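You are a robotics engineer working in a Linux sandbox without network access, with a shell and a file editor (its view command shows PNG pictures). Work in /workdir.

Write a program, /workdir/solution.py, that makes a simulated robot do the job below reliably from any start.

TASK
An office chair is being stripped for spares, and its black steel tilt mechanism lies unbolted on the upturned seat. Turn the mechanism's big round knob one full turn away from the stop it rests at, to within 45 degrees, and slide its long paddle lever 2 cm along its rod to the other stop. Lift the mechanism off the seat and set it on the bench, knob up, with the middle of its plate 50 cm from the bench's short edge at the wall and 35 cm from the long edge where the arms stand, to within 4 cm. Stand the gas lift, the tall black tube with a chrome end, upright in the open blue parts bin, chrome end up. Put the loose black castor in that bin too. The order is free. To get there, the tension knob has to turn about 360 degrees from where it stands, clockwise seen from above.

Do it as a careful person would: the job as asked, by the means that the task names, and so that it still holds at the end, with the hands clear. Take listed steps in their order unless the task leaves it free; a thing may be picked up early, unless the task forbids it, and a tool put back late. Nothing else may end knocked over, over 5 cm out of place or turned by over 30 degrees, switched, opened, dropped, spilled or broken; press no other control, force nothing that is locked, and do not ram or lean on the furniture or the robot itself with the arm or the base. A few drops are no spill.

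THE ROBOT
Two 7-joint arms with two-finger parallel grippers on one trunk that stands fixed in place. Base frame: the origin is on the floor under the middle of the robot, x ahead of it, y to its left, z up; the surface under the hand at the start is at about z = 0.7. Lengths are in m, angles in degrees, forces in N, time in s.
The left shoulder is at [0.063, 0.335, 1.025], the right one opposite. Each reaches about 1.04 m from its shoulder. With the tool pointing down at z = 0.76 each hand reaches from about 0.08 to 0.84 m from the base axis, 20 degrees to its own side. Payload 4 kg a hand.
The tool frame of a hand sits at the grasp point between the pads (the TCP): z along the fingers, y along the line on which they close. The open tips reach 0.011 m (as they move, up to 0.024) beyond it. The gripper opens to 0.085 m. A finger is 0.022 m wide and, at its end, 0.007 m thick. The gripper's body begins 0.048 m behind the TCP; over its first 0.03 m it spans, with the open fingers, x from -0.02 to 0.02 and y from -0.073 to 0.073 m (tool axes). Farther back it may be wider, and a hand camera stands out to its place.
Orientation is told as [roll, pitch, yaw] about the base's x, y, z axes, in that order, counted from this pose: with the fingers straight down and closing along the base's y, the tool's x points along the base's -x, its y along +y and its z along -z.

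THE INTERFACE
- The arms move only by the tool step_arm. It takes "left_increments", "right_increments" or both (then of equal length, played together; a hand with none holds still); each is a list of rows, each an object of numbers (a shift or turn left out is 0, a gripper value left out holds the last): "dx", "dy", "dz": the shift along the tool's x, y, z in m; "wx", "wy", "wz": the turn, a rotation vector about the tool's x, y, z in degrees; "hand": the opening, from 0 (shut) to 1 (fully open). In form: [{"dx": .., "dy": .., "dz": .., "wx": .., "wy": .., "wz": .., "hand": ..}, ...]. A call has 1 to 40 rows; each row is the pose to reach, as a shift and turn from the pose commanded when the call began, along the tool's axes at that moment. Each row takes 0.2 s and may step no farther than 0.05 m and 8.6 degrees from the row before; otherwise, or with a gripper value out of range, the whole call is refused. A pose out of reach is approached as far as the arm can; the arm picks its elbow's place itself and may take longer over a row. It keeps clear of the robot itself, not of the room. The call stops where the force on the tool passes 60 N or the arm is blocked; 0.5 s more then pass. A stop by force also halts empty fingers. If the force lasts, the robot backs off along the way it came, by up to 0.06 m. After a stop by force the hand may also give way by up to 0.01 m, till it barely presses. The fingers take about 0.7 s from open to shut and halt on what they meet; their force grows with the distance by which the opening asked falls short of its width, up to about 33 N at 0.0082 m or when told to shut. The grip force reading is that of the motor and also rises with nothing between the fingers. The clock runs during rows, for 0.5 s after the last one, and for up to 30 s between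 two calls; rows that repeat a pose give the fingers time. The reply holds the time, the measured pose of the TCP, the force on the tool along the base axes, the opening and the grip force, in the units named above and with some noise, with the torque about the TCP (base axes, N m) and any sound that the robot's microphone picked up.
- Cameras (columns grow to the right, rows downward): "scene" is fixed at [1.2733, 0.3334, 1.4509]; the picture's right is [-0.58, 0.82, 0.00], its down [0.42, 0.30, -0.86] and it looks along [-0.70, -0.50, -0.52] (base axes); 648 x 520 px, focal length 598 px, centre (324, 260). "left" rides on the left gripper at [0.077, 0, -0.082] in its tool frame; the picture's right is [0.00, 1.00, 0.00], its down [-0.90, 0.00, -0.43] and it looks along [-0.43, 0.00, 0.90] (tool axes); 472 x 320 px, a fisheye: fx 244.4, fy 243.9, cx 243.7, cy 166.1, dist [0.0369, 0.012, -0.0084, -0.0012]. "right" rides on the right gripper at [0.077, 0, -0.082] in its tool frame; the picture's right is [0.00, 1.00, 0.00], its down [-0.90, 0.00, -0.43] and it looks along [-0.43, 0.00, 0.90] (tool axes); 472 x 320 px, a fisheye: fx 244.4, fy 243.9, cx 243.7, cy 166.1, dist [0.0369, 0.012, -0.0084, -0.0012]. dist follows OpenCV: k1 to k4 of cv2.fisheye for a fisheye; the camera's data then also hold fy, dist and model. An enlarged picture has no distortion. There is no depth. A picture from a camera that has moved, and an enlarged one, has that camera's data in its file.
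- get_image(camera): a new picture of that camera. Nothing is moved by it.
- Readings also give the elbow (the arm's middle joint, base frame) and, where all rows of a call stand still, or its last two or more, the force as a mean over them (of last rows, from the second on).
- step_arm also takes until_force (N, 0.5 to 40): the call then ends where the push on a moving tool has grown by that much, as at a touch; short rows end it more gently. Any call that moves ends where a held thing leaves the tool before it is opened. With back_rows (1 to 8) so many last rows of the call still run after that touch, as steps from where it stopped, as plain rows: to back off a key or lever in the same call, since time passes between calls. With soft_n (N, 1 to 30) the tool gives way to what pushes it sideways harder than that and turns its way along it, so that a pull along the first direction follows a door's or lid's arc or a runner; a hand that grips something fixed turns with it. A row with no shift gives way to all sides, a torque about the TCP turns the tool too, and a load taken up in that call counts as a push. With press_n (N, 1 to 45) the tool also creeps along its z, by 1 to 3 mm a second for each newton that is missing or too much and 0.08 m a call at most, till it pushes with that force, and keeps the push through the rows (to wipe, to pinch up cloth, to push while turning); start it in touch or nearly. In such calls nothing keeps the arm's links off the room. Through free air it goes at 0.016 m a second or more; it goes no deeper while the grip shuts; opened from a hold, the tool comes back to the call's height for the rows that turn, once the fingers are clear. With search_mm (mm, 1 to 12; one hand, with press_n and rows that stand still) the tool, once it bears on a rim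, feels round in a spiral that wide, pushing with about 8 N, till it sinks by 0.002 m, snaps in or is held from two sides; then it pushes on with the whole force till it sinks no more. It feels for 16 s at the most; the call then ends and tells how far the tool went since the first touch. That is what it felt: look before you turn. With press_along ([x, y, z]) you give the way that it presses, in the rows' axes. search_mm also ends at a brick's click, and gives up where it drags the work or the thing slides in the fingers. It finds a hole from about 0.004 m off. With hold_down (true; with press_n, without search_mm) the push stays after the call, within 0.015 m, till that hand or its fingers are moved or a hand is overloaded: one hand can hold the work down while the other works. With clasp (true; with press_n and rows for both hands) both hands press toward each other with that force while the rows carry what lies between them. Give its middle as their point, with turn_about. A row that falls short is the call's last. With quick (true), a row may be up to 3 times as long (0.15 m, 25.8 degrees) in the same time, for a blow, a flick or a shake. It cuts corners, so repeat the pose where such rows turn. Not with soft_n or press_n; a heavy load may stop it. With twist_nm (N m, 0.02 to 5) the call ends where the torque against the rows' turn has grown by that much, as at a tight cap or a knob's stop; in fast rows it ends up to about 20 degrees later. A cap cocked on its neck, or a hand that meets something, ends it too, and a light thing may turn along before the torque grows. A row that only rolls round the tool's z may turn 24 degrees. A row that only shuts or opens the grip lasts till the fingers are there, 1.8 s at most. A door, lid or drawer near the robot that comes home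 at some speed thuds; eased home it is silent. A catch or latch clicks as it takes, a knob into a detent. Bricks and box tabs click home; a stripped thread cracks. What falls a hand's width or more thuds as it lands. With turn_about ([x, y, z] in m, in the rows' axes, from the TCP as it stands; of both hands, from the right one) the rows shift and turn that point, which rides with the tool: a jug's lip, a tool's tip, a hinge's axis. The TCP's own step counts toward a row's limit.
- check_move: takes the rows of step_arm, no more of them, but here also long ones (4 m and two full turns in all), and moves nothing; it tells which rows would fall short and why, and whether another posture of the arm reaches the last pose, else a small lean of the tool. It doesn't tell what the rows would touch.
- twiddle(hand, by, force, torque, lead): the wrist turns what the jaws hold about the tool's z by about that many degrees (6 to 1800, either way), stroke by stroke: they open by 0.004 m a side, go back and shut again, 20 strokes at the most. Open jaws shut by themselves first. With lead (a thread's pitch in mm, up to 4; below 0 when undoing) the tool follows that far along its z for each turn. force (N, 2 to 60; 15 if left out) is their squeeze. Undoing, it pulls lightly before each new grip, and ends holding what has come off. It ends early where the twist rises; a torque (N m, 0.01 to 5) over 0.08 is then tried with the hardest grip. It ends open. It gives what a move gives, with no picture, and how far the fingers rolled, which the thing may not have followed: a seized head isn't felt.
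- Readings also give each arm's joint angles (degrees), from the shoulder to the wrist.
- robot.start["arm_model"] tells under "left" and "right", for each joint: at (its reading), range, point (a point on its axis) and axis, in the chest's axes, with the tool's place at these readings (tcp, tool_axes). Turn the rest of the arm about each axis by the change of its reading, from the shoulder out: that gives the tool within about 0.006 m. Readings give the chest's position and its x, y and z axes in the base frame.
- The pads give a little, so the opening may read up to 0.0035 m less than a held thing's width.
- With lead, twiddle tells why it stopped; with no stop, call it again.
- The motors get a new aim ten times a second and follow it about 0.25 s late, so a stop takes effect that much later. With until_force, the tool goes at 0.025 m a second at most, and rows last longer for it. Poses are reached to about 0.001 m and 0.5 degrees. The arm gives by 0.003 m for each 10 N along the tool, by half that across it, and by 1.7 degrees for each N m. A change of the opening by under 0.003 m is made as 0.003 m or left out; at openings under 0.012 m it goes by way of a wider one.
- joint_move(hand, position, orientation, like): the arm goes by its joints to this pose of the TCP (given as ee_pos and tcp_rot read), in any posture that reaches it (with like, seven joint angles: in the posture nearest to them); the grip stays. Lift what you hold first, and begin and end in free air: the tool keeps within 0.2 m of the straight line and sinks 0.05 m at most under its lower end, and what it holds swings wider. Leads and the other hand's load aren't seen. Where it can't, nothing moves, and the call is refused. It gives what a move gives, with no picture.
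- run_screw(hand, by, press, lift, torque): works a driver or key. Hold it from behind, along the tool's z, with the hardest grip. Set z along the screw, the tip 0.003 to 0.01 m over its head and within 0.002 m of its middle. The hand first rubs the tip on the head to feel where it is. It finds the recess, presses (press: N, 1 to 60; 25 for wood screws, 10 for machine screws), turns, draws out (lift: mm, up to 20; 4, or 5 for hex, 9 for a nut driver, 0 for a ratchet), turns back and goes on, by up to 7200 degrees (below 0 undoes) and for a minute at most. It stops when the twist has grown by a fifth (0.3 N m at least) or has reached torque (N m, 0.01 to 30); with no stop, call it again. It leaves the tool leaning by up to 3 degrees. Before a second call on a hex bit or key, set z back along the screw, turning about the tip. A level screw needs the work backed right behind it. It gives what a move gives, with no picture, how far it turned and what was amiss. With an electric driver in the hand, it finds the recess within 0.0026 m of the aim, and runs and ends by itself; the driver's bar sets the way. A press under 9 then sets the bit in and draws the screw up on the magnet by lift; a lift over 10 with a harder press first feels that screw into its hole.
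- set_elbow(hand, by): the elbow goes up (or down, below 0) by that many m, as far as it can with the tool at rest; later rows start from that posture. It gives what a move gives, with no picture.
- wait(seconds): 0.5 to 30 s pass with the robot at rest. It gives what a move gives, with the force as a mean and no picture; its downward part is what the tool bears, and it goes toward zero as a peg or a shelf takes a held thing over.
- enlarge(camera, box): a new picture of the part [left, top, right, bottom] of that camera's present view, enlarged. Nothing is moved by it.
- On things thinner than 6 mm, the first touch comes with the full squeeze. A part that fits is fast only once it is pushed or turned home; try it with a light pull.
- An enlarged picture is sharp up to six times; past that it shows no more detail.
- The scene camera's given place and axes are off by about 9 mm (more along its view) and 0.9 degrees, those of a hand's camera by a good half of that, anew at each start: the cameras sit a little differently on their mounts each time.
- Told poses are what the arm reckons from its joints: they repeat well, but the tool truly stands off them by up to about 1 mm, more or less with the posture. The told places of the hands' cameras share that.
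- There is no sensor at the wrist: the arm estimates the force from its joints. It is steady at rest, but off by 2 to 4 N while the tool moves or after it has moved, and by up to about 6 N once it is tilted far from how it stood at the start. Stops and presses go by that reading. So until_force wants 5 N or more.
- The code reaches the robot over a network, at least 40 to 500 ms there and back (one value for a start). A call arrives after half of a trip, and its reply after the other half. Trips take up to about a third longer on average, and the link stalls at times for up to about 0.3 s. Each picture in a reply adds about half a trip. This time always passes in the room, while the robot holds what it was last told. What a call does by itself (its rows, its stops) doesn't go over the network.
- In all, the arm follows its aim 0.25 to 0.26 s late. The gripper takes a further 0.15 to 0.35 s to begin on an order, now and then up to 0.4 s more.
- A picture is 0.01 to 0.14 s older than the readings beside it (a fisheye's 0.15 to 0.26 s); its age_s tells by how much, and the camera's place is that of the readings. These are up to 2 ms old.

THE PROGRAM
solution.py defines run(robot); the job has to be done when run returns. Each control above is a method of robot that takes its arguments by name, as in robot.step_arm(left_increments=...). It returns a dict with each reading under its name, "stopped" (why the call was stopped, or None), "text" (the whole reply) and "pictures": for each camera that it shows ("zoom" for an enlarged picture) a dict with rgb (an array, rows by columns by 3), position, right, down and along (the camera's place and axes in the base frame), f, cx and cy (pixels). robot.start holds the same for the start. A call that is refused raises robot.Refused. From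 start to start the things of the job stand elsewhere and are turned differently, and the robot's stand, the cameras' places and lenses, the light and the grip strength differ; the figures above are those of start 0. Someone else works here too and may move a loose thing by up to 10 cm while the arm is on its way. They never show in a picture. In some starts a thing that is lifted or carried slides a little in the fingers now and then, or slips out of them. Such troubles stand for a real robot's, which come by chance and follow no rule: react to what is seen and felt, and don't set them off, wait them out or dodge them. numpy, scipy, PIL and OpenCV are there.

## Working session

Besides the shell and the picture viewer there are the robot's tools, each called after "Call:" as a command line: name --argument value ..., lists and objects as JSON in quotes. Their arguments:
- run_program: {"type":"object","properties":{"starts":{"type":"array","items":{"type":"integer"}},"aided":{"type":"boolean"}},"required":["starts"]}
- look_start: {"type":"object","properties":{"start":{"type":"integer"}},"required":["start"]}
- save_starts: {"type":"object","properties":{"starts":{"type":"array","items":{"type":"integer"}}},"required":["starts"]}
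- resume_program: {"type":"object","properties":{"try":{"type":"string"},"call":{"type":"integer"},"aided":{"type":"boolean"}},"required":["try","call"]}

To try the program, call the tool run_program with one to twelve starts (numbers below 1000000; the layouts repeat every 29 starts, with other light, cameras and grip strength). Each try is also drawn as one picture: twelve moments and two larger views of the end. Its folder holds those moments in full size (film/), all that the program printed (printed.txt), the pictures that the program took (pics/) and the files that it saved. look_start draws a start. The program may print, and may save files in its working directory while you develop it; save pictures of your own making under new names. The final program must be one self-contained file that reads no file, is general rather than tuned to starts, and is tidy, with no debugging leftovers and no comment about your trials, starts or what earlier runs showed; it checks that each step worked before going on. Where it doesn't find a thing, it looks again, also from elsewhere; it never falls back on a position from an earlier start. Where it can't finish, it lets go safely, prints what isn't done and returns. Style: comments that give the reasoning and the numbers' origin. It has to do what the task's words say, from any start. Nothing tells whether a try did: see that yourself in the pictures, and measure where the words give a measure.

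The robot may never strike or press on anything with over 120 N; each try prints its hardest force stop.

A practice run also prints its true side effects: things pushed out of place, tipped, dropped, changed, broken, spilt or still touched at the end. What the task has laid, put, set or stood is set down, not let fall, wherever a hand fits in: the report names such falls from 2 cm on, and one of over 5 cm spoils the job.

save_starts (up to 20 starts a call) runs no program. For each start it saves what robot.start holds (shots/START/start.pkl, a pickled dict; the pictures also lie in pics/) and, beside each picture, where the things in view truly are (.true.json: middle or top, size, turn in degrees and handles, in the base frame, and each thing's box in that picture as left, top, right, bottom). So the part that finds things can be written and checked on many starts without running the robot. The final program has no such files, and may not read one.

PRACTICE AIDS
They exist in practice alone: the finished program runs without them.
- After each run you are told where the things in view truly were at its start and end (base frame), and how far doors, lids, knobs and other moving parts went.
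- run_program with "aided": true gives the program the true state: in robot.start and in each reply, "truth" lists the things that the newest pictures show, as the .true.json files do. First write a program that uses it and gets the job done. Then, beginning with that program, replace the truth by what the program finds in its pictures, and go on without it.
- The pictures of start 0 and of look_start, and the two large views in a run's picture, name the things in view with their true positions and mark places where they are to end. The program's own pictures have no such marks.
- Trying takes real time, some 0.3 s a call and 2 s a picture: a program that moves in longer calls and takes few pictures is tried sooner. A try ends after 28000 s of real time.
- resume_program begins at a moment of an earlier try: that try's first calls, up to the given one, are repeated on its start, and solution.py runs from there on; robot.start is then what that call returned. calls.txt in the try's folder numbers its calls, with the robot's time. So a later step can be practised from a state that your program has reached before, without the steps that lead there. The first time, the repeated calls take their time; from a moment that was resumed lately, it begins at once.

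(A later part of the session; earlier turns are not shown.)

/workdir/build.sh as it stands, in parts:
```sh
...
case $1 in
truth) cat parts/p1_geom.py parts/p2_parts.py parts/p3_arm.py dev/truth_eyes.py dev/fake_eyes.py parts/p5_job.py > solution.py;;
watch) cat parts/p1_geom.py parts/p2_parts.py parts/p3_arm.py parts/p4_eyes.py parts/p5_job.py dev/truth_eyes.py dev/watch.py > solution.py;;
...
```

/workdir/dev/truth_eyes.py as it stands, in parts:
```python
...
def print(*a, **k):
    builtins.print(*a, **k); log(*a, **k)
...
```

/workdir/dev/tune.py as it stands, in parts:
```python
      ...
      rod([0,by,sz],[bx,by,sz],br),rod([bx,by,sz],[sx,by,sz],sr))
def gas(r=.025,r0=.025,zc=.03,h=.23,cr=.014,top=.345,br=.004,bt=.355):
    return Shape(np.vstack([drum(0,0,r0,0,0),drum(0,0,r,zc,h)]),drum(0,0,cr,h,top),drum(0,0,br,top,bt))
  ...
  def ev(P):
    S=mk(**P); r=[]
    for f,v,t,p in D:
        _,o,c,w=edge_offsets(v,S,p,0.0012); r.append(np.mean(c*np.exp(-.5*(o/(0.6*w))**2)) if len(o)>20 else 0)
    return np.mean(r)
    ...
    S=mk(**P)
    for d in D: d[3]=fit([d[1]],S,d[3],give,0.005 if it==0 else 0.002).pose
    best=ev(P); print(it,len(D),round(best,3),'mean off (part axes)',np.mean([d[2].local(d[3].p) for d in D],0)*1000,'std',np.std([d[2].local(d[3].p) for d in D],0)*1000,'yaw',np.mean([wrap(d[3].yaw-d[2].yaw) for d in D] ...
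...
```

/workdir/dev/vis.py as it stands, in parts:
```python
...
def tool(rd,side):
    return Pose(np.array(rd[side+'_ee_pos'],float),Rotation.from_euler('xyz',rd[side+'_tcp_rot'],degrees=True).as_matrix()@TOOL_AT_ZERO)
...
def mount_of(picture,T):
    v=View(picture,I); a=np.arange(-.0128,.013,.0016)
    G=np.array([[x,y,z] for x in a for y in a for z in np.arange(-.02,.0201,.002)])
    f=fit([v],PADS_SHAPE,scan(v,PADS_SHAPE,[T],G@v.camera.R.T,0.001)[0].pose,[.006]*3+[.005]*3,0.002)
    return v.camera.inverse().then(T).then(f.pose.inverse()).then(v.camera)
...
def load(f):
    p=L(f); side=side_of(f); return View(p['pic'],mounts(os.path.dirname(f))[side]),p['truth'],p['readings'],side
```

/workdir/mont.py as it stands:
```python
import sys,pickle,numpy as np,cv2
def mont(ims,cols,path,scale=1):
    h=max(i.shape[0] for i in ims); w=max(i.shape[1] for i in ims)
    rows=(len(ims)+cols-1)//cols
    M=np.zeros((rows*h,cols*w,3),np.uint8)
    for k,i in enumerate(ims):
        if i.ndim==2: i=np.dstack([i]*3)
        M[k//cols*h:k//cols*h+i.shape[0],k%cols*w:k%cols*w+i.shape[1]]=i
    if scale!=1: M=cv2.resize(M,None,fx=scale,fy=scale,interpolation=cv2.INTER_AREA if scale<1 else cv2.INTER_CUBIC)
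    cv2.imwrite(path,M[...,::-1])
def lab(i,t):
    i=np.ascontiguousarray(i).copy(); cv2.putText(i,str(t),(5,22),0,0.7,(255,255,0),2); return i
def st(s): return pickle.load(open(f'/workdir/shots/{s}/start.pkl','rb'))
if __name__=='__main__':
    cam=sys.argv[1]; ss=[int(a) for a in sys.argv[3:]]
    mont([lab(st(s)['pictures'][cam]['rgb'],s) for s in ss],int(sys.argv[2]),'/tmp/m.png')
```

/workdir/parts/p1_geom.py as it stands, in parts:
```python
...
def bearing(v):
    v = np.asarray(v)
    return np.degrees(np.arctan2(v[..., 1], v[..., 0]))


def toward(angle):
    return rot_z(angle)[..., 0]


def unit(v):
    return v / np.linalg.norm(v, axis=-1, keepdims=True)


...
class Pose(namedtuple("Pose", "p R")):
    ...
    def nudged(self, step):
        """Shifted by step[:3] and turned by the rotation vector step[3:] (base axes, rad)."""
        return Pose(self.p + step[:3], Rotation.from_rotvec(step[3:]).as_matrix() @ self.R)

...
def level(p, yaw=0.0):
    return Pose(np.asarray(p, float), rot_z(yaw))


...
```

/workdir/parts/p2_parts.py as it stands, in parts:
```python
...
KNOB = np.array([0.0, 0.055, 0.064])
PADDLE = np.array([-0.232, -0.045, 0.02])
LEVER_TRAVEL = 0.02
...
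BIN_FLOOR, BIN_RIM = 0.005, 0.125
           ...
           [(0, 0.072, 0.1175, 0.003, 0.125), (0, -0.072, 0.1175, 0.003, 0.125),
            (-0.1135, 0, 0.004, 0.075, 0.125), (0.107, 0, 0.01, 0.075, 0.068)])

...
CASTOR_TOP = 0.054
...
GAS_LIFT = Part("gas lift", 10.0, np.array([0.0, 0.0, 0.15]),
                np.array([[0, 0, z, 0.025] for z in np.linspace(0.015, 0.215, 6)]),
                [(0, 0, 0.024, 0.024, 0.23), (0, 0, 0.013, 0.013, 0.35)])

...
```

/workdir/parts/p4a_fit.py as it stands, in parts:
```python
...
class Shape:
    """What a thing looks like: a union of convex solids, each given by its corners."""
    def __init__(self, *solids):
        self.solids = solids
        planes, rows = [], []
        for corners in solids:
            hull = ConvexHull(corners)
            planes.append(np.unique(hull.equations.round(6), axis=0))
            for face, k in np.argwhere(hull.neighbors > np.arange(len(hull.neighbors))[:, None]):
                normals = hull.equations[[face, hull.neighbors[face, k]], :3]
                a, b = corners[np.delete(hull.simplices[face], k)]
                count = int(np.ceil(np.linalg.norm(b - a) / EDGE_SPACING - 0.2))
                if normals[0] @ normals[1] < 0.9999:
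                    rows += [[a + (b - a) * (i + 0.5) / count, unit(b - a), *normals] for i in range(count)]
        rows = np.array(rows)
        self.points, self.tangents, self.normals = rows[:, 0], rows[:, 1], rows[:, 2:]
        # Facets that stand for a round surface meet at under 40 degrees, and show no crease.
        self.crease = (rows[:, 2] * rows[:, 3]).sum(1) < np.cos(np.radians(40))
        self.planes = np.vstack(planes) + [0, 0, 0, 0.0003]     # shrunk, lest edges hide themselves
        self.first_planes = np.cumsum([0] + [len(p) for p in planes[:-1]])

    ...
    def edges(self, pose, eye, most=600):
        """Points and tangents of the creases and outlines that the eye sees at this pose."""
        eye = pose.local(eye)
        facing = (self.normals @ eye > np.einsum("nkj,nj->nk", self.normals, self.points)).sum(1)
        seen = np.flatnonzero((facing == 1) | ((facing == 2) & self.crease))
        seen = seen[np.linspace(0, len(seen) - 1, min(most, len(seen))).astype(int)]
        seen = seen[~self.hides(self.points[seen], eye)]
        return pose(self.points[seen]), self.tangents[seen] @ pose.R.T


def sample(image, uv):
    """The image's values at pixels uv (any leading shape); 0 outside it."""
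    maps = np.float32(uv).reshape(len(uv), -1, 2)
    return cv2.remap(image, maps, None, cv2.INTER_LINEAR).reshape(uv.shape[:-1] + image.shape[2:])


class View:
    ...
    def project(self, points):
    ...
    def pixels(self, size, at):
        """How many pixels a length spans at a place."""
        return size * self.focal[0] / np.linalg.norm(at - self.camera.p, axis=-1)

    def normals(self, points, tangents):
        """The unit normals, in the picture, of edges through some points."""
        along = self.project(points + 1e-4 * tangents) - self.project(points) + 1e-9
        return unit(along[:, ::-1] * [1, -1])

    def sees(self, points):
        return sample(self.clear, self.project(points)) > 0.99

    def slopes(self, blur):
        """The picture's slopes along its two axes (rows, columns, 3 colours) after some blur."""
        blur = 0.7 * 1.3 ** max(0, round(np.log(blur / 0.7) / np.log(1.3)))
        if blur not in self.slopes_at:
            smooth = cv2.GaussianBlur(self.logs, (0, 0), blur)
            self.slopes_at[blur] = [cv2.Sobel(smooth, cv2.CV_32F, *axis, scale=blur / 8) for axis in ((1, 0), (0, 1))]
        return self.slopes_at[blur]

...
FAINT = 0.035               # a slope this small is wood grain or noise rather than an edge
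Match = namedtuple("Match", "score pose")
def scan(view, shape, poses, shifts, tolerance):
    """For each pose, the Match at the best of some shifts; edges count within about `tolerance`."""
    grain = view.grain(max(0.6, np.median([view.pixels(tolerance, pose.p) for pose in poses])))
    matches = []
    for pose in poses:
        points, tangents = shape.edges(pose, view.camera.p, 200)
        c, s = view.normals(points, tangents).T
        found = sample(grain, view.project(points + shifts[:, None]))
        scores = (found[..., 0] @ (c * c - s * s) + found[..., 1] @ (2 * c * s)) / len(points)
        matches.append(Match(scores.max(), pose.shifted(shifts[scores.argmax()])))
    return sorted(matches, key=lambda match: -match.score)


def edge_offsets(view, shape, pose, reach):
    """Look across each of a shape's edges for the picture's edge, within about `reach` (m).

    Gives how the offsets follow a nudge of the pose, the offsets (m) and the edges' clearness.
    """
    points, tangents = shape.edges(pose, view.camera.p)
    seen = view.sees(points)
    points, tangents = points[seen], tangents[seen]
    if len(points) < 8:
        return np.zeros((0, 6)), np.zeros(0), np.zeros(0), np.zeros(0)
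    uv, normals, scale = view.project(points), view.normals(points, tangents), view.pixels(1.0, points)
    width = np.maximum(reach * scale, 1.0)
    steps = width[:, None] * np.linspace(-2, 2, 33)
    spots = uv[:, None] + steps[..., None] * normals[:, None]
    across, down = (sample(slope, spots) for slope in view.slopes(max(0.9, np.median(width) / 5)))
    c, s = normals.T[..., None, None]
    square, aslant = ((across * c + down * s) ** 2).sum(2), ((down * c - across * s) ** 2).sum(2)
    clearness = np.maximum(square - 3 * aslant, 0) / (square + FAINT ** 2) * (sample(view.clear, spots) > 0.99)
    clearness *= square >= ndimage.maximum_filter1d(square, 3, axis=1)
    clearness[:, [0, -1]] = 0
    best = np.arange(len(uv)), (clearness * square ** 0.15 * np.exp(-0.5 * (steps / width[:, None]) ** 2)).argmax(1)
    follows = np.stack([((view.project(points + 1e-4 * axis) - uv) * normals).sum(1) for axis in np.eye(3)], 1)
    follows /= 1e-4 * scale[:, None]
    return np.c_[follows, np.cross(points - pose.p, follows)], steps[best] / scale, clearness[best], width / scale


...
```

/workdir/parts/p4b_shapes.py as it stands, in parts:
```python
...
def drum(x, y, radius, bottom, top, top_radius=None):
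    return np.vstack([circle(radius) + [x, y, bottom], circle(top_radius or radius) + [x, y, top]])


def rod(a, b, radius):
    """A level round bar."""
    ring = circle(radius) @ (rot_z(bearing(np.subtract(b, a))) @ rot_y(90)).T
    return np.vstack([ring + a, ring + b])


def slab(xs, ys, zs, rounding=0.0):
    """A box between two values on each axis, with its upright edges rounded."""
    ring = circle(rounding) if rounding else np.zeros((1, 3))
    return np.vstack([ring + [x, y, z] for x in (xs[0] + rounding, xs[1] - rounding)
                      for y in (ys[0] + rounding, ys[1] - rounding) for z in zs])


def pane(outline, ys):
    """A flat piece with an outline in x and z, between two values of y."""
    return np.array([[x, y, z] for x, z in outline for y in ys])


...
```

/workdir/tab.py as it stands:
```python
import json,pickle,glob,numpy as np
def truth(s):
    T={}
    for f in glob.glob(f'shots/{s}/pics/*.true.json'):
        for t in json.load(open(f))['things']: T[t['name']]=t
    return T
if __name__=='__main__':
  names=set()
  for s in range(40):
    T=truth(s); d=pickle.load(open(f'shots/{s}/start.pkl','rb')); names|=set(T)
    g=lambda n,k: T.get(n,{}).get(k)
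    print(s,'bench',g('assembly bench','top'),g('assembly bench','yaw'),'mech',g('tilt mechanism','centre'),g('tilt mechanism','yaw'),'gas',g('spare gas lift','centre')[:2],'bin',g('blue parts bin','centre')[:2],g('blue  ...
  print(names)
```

View /tmp/m.png

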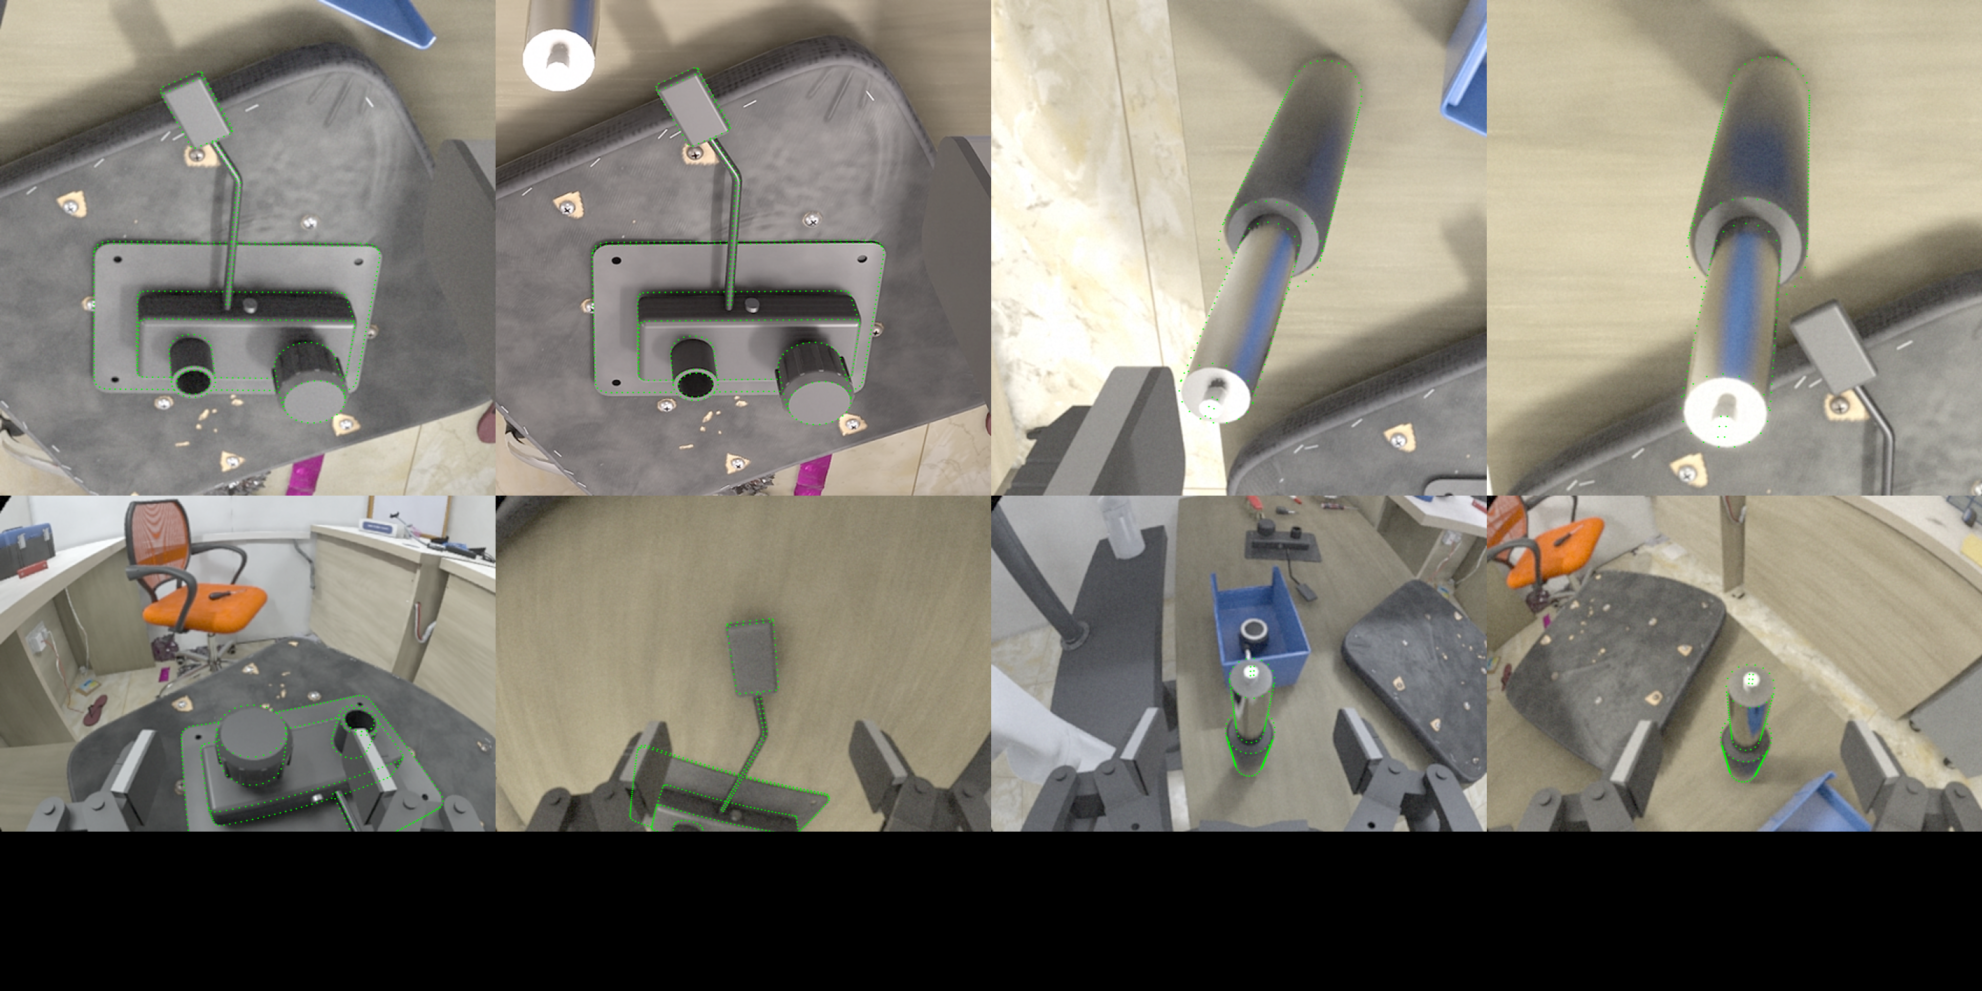

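```bash
cd /workdir; python3 - <<'E'
s=open('parts/p4a_fit.py').read()
s=s.replace("""                    rows += [[a + (b - a) * (i + 0.5) / count, unit(b - a), *normals] for i in range(count)]""",
"""                    rows += [[a + (b - a) * (i + 0.5) / count, (b - a) / count, *normals] for i in range(count)]""")
s=s.replace("self.points, self.tangents, self.normals = rows","self.points, self.pieces, self.normals = rows")
s=s.replace('''"""Points and tangents of the creases and outlines that the eye sees at this pose."""''','''"""Middles and spans of the short pieces of crease and outline that the eye sees."""''')
s=s.replace("self.tangents[seen] @ pose.R.T","self.pieces[seen] @ pose.R.T")
s=s.replace('''    def normals(self, points, tangents):
        """The unit normals, in the picture, of edges through some points."""
        along = self.project(points + 1e-4 * tangents) - self.project(points) + 1e-9
        return unit(along[:, ::-1] * [1, -1])
''','''    def normals(self, points, pieces):
        """The unit normals and the lengths, in the picture, of short pieces of edge."""
        along = self.project(points + pieces / 2) - self.project(points - pieces / 2) + 1e-9
        return unit(along[:, ::-1] * [1, -1]), np.linalg.norm(along, axis=1)
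''')
s=s.replace('''        points, tangents = shape.edges(pose, view.camera.p, 200)
        c, s = view.normals(points, tangents).T
        found = sample(grain, view.project(points + shifts[:, None]))
        scores = (found[..., 0] @ (c * c - s * s) + found[..., 1] @ (2 * c * s)) / len(points)
''','''        points, pieces = shape.edges(pose, view.camera.p, 200)
        normals, lengths = view.normals(points, pieces)
        wanted = toward(2 * bearing(normals))[:, :2] * (lengths / lengths.sum())[:, None]
        scores = sample(grain, view.project(points + shifts[:, None])).reshape(len(shifts), -1) @ wanted.ravel()
''')
a=s.index("def edge_offsets"); 
s=s[:a]+'''# For each piece of edge: how its offset follows a nudge of the pose, the offset (m) to the
# picture's edge, how clear that is (0 to 1), how far it was sought (m) and the piece's pixels.
Edges = namedtuple("Edges", "follows offsets clearness widths lengths")


def seek_edges(view, shape, pose, reach):
    """Look across each of a shape's edges for the picture's edge, within about `reach` (m)."""
    points, pieces = shape.edges(pose, view.camera.p)
    uv, scale = view.project(points), view.pixels(1.0, points)
    normals, lengths = view.normals(points, pieces)
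    width = np.maximum(reach * scale, 1.0)
    steps = width[:, None] * np.linspace(-2, 2, 33)
    spots = uv[:, None] + steps[..., None] * normals[:, None]
    across, down = (sample(slope, spots) for slope in view.slopes(max(0.9, np.median(width) / 5)))
    c, s = normals.T[..., None, None]
    square, aslant = ((across * c + down * s) ** 2).sum(2), ((down * c - across * s) ** 2).sum(2)
    clearness = np.maximum(square - 3 * aslant, 0) / (square + FAINT ** 2) * (sample(view.clear, spots) > 0.99)
    clearness *= square >= ndimage.maximum_filter1d(square, 3, axis=1)
    clearness[:, [0, -1]] = 0
    best = np.arange(len(uv)), (clearness * square ** 0.15 * np.exp(-0.5 * (steps / width[:, None]) ** 2)).argmax(1)
    follows = np.stack([((view.project(points + 1e-4 * axis) - uv) * normals).sum(1) for axis in np.eye(3)], 1)
    follows /= 1e-4 * scale[:, None]
    return Edges(np.c_[follows, np.cross(points - pose.p, follows)], steps[best] / scale, clearness[best],
                 width / scale, lengths * view.sees(points))


def fit(view, shape, pose, give, reach):
    """Pull a shape onto a picture's edges, from up to `reach` away, and give the Match.

    give: how far it may be off along and about the base's axes (m, rad); 0 holds it fast.
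    The score is the share of the edges in view that are found within 1.2 mm or one pixel.
    """
    total, give = np.zeros(6), np.asarray(give, float)
    for width in np.r_[np.geomspace(reach, 0.0012, 5), 0.0012, 0.0012]:
        edges = seek_edges(view, shape, pose, width)
        if np.count_nonzero(edges.lengths) < 40:
            return Match(0.0, pose)
        shares = edges.clearness * edges.lengths / edges.lengths.sum()
        step, scaled = np.zeros(6), edges.follows * give
        prior = np.divide(total, give, out=np.zeros(6), where=give > 0)
        for _ in range(4):
            # Neighbours on an edge err together: the whole counts as some 50 independent points.
            weights = 50 * shares / (edges.widths ** 2 + 4 * (edges.offsets - edges.follows @ step) ** 2)
            step = give * np.linalg.solve(scaled.T * weights @ scaled + np.eye(6), scaled.T * weights @ edges.offsets - prior)
        pose, total = pose.nudged(step), total + step
    return Match(shares[np.abs(edges.offsets - edges.follows @ step) < edges.widths].sum(), pose)
'''
open('parts/p4a_fit.py','w').write(s)
for f in ('dev/vis.py','dev/tune.py'):
    s=open(f).read()
    s=s.replace("fit([v],","fit(v,").replace("fit([d[1]],","fit(d[1],")
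    s=s.replace("_,o,c,w=edge_offsets(v,S,p,0.0012); r.append(np.mean(c*np.exp(-.5*(o/(0.6*w))**2)) if len(o)>20 else 0)","_,o,c,w,l=seek_edges(v,S,p,0.0012); r.append((l*c*np.exp(-.5*(o/(0.6*w))**2)).sum()/(l.sum()+1e-9))")
    s=s.replace("h=.23,cr=.014,top=.345,br=.004,bt=.355","h=.213,cr=.014,top=.34,br=.004,bt=.352").replace("gas=[],","gas=['br','zc'],")
    open(f,'w').write(s)
E
./py dev/tune.py gas 'runs/013*/p006*' 'runs/01[23]*/*cl_gas*' | tail -n 2; python3 -c "
from tab import *
T=truth(2)
for k in ('spare gas lift','valve button of the spare gas lift','tilt mechanism','tension knob','tilt lock lever','blue parts bin','spare castor'): print(T.get(k))
print(list(T))"
```

```text
r=0.025,r0=0.025,zc=0.03,h=0.2145,cr=0.0135,top=0.34,br=0.004,bt=0.348
3 24 0.584 mean off (part axes) [ 0.731 -0.189 -0.812] std [2.882 2.627 1.052] yaw -0.01
{'name': 'spare gas lift', 'centre': [0.574, -0.327, 0.872], 'size': [0.05, 0.05, 0.345], 'yaw': -57.0, 'tilt': 0, 'foot_top_z': [0.7, 1.045], 'box': [18, 166, 117, 270]}
{'name': 'valve button of the spare gas lift', 'centre': [0.574, -0.327, 1.049], 'moves': 'slides', 'axis': [0.0, 0.0, -1.0], 'now': -0.0, 'shut_open': [0.0, 0.003], 'box': [25, 247, 30, 253]}
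{'name': 'tilt mechanism', 'centre': [0.924, -0.177, 0.792], 'size': [0.24, 0.174, 0.066], 'yaw': -90.0, 'tilt': 1, 'foot_top_z': [0.756, 0.828], 'box': [159, 251, 204, 288]}
{'name': 'tension knob', 'centre': [0.924, -0.122, 0.823], 'handles': [[0.924, -0.122, 0.822]], 'moves': 'turns', 'axis': [0.02, -0.01, -1.0], 'pivot': [0.924, -0.122, 0.798], 'now': 0.0, 'shut_open': [0.0, 720.0], 'box': [167, 276, 189, 296]}
{'name': 'tilt lock lever', 'centre': [0.726, -0.212, 0.776], 'handles': [[0.692, -0.222, 0.775]], 'moves': 'slides', 'axis': [-1.0, 0.01, -0.02], 'now': 0.0, 'shut_open': [0.0, 0.02], 'box': [124, 208, 144, 228]}
{'name': 'blue parts bin', 'centre': [0.438, -0.141, 0.762], 'size': [0.15, 0.235, 0.125], 'yaw': -118.0, 'tilt': 0, 'foot_top_z': [0.7, 0.825], 'handles': [[0.337, -0.087, 0.765]], 'box': [96, 66, 199, 195]}
{'name': 'spare castor', 'centre': [0.456, 0.153, 0.727], 'size': [0.063, 0.042, 0.057], 'yaw': -90.0, 'tilt': 90, 'foot_top_z': [0.706, 0.748], 'box': [259, 118, 286, 145]}
['tension knob', 'tilt lock lever', 'tilt mechanism', 'assembly bench', 'spare gas lift', 'blue parts bin', 'spare castor', 'valve button of the spare gas lift']
```

```bash
cd /workdir; python3 - <<'E'
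s=open('parts/p4b_shapes.py').read()
a=s.index("def pane")
s=s[:a]+'''def mechanism_shape(slide):
    """Plate, housing, knob, socket and its bore; then the lever, slid out by so much."""
    bend = np.array([-0.168, -0.007, 0.019])
    lever = [rod(bend + [0.133 + slide, 0, 0], bend, 0.003), rod(bend, [-0.206, -0.029, 0.019], 0.003),
             level(PADDLE, PADDLE_YAW)(slab((-0.0275, 0.0275), (-0.0165, 0.0165), (-0.0045, 0.0045)))]
    return Shape(slab((-0.087, 0.087), (-0.12, 0.12), (0, 0.003), 0.012),
                 slab((-0.0345, 0.0345), (-0.0825, 0.098), (0.003, 0.0335), 0.006),
                 drum(0, 0.056, 0.0255, 0.048, 0.084, 0.025),
                 drum(0, -0.038, 0.018, 0.0335, 0.066), drum(0, -0.038, 0.014, 0.066, 0.0662),
                 *[solid - [slide, 0, 0] for solid in lever])


# Sides, back, front, floor and the lip inside the back.
BIN_SHAPE = Shape(slab((-0.1175, 0.1175), (0.0705, 0.073), (0, BIN_RIM)),
                  slab((-0.1175, 0.1175), (-0.073, -0.0705), (0, BIN_RIM)),
                  *[slab(xs, (-0.0705, 0.0705), zs) for xs, zs in (
                      ((-0.1175, -0.115), (0, BIN_RIM)), ((0.115, 0.1175), (0, 0.0655)),
                      ((-0.115, 0.115), (0, 0.004)), ((-0.115, -0.1055), (0.11, 0.12)))])
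# Wheel, the white ring's two rims, hood, boss and stem.
CASTOR_SHAPE = Shape(drum(0, 0, 0.0295, 0.0015, 0.0525), drum(0, 0, 0.027, 0.0525, CASTOR_TOP),
                     drum(0, 0, 0.0205, CASTOR_TOP, 0.0542),
                     np.vstack([0.033 * toward(np.linspace(-88, 56, 15)) + [0, 0, z] for z in (0.008, 0.05)]),
                     rod([0.0, -0.0215, 0.028], [0.036, -0.0215, 0.028], 0.0105),
                     rod([0.036, -0.0215, 0.028], [0.059, -0.0215, 0.028], 0.0045))
# Tube, chrome end and the valve's button.
GAS_LIFT_SHAPE = Shape(drum(0, 0, 0.025, 0, 0.216), drum(0, 0, 0.0138, 0.216, 0.343), drum(0, 0, 0.004, 0.343, 0.351))
# The pads of the open fingers, in the tool's axes.
PADS_SHAPE = Shape(*[slab((-0.011, 0.011), ys, (-0.0265, 0.0115)) for ys in ((0.0425, 0.0485), (-0.0485, -0.0425))])
# What else of the open gripper its camera sees: each finger and its links, and the palm.
GRIPPER_SOLIDS = [solid * [1, side, 1] for side in (1, -1) for solid in (
    slab((-0.012, 0.012), (0.0415, 0.056), (-0.03, 0.0125)), slab((-0.019, 0.019), (0.033, 0.075), (-0.05, -0.03)),
    slab((-0.02, 0.02), (0, 0.075), (-0.08, -0.046)))]
'''
open('parts/p4b_shapes.py','w').write(s)
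s=open('parts/p2_parts.py').read()
s=s.replace("PADDLE = np.array([-0.232, -0.045, 0.02])","PADDLE, PADDLE_YAW = np.array([-0.232, -0.043, 0.019]), 27.5")
s=s.replace("(-0.1135, 0, 0.004, 0.075, 0.125), (0.107, 0, 0.01, 0.075, 0.068)","(-0.1115, 0, 0.006, 0.075, 0.125), (0.1145, 0, 0.003, 0.075, 0.068),\n            (0.1145, 0.068, 0.003, 0.005, 0.125), (0.1145, -0.068, 0.003, 0.005, 0.125)")
s=s.replace("(0, 0, 0.024, 0.024, 0.23)","(0, 0, 0.024, 0.024, 0.216)").replace("np.linspace(0.015, 0.215, 6)","np.linspace(0.015, 0.2, 6)")
open('parts/p2_parts.py','w').write(s)
E
cat > /tmp/c.py <<'E'
from vis import *
def mask(v,T):
    for solid in GRIPPER_SOLIDS:
        pts=(solid[:,None]+solid)/2
        cv2.fillConvexPoly(v.clear,cv2.convexHull(np.int32(v.project(T(pts.reshape(-1,3))).round())),0)
ims=[];raw=[]
xs=np.arange(0.1,1.1,.004); ys=np.arange(-0.7,0.95,.004)
for d in ['013_start24','013_start9','012_start5','013_start15']:
  for n in ('p001_sv_left','p004_sv_right'):
    v,T,rd,side=load(f'runs/{d}/{n}.pkl'); mask(v,tool(rd,side))
    P=np.stack(np.broadcast_arrays(xs[:,None],ys,0.70),-1)
    uv=v.project(P); lg=sample(v.logs,uv); cl=sample(v.clear,uv)>.99
    core=cl&(P[...,0]>.35)&(P[...,0]<.7)&(np.abs(P[...,1]-v.camera.p[1]*0.8)<.25)
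    ref=np.median(lg[core],0); e=lg-ref
    blue=e[...,2]-e[...,:2].mean(-1); red=e[...,0]-e[...,1]; light=e.mean(-1)
    print(d,side,ref)
    ims+= [np.uint8(sample(v.rgb,uv)*cl[...,None]), np.uint8(np.clip(128+blue*500,0,255)*cl)]
    if d=='013_start24' or side=='left' and d=='012_start5': pass
mont(ims,4,'/tmp/m.png',scale=1.2)
E
./py /tmp/c.py
```

```text
013_start24 left [4.719 4.629 4.426]
013_start24 right [4.902 4.749 4.536]
013_start9 left [4.997 4.905 4.66 ]
013_start9 right [4.851 4.786 4.617]
012_start5 left [4.828 4.816 4.657]
012_start5 right [4.708 4.767 4.862]
013_start15 left [4.797 4.742 4.515]
013_start15 right [5.047 4.938 4.678]
```

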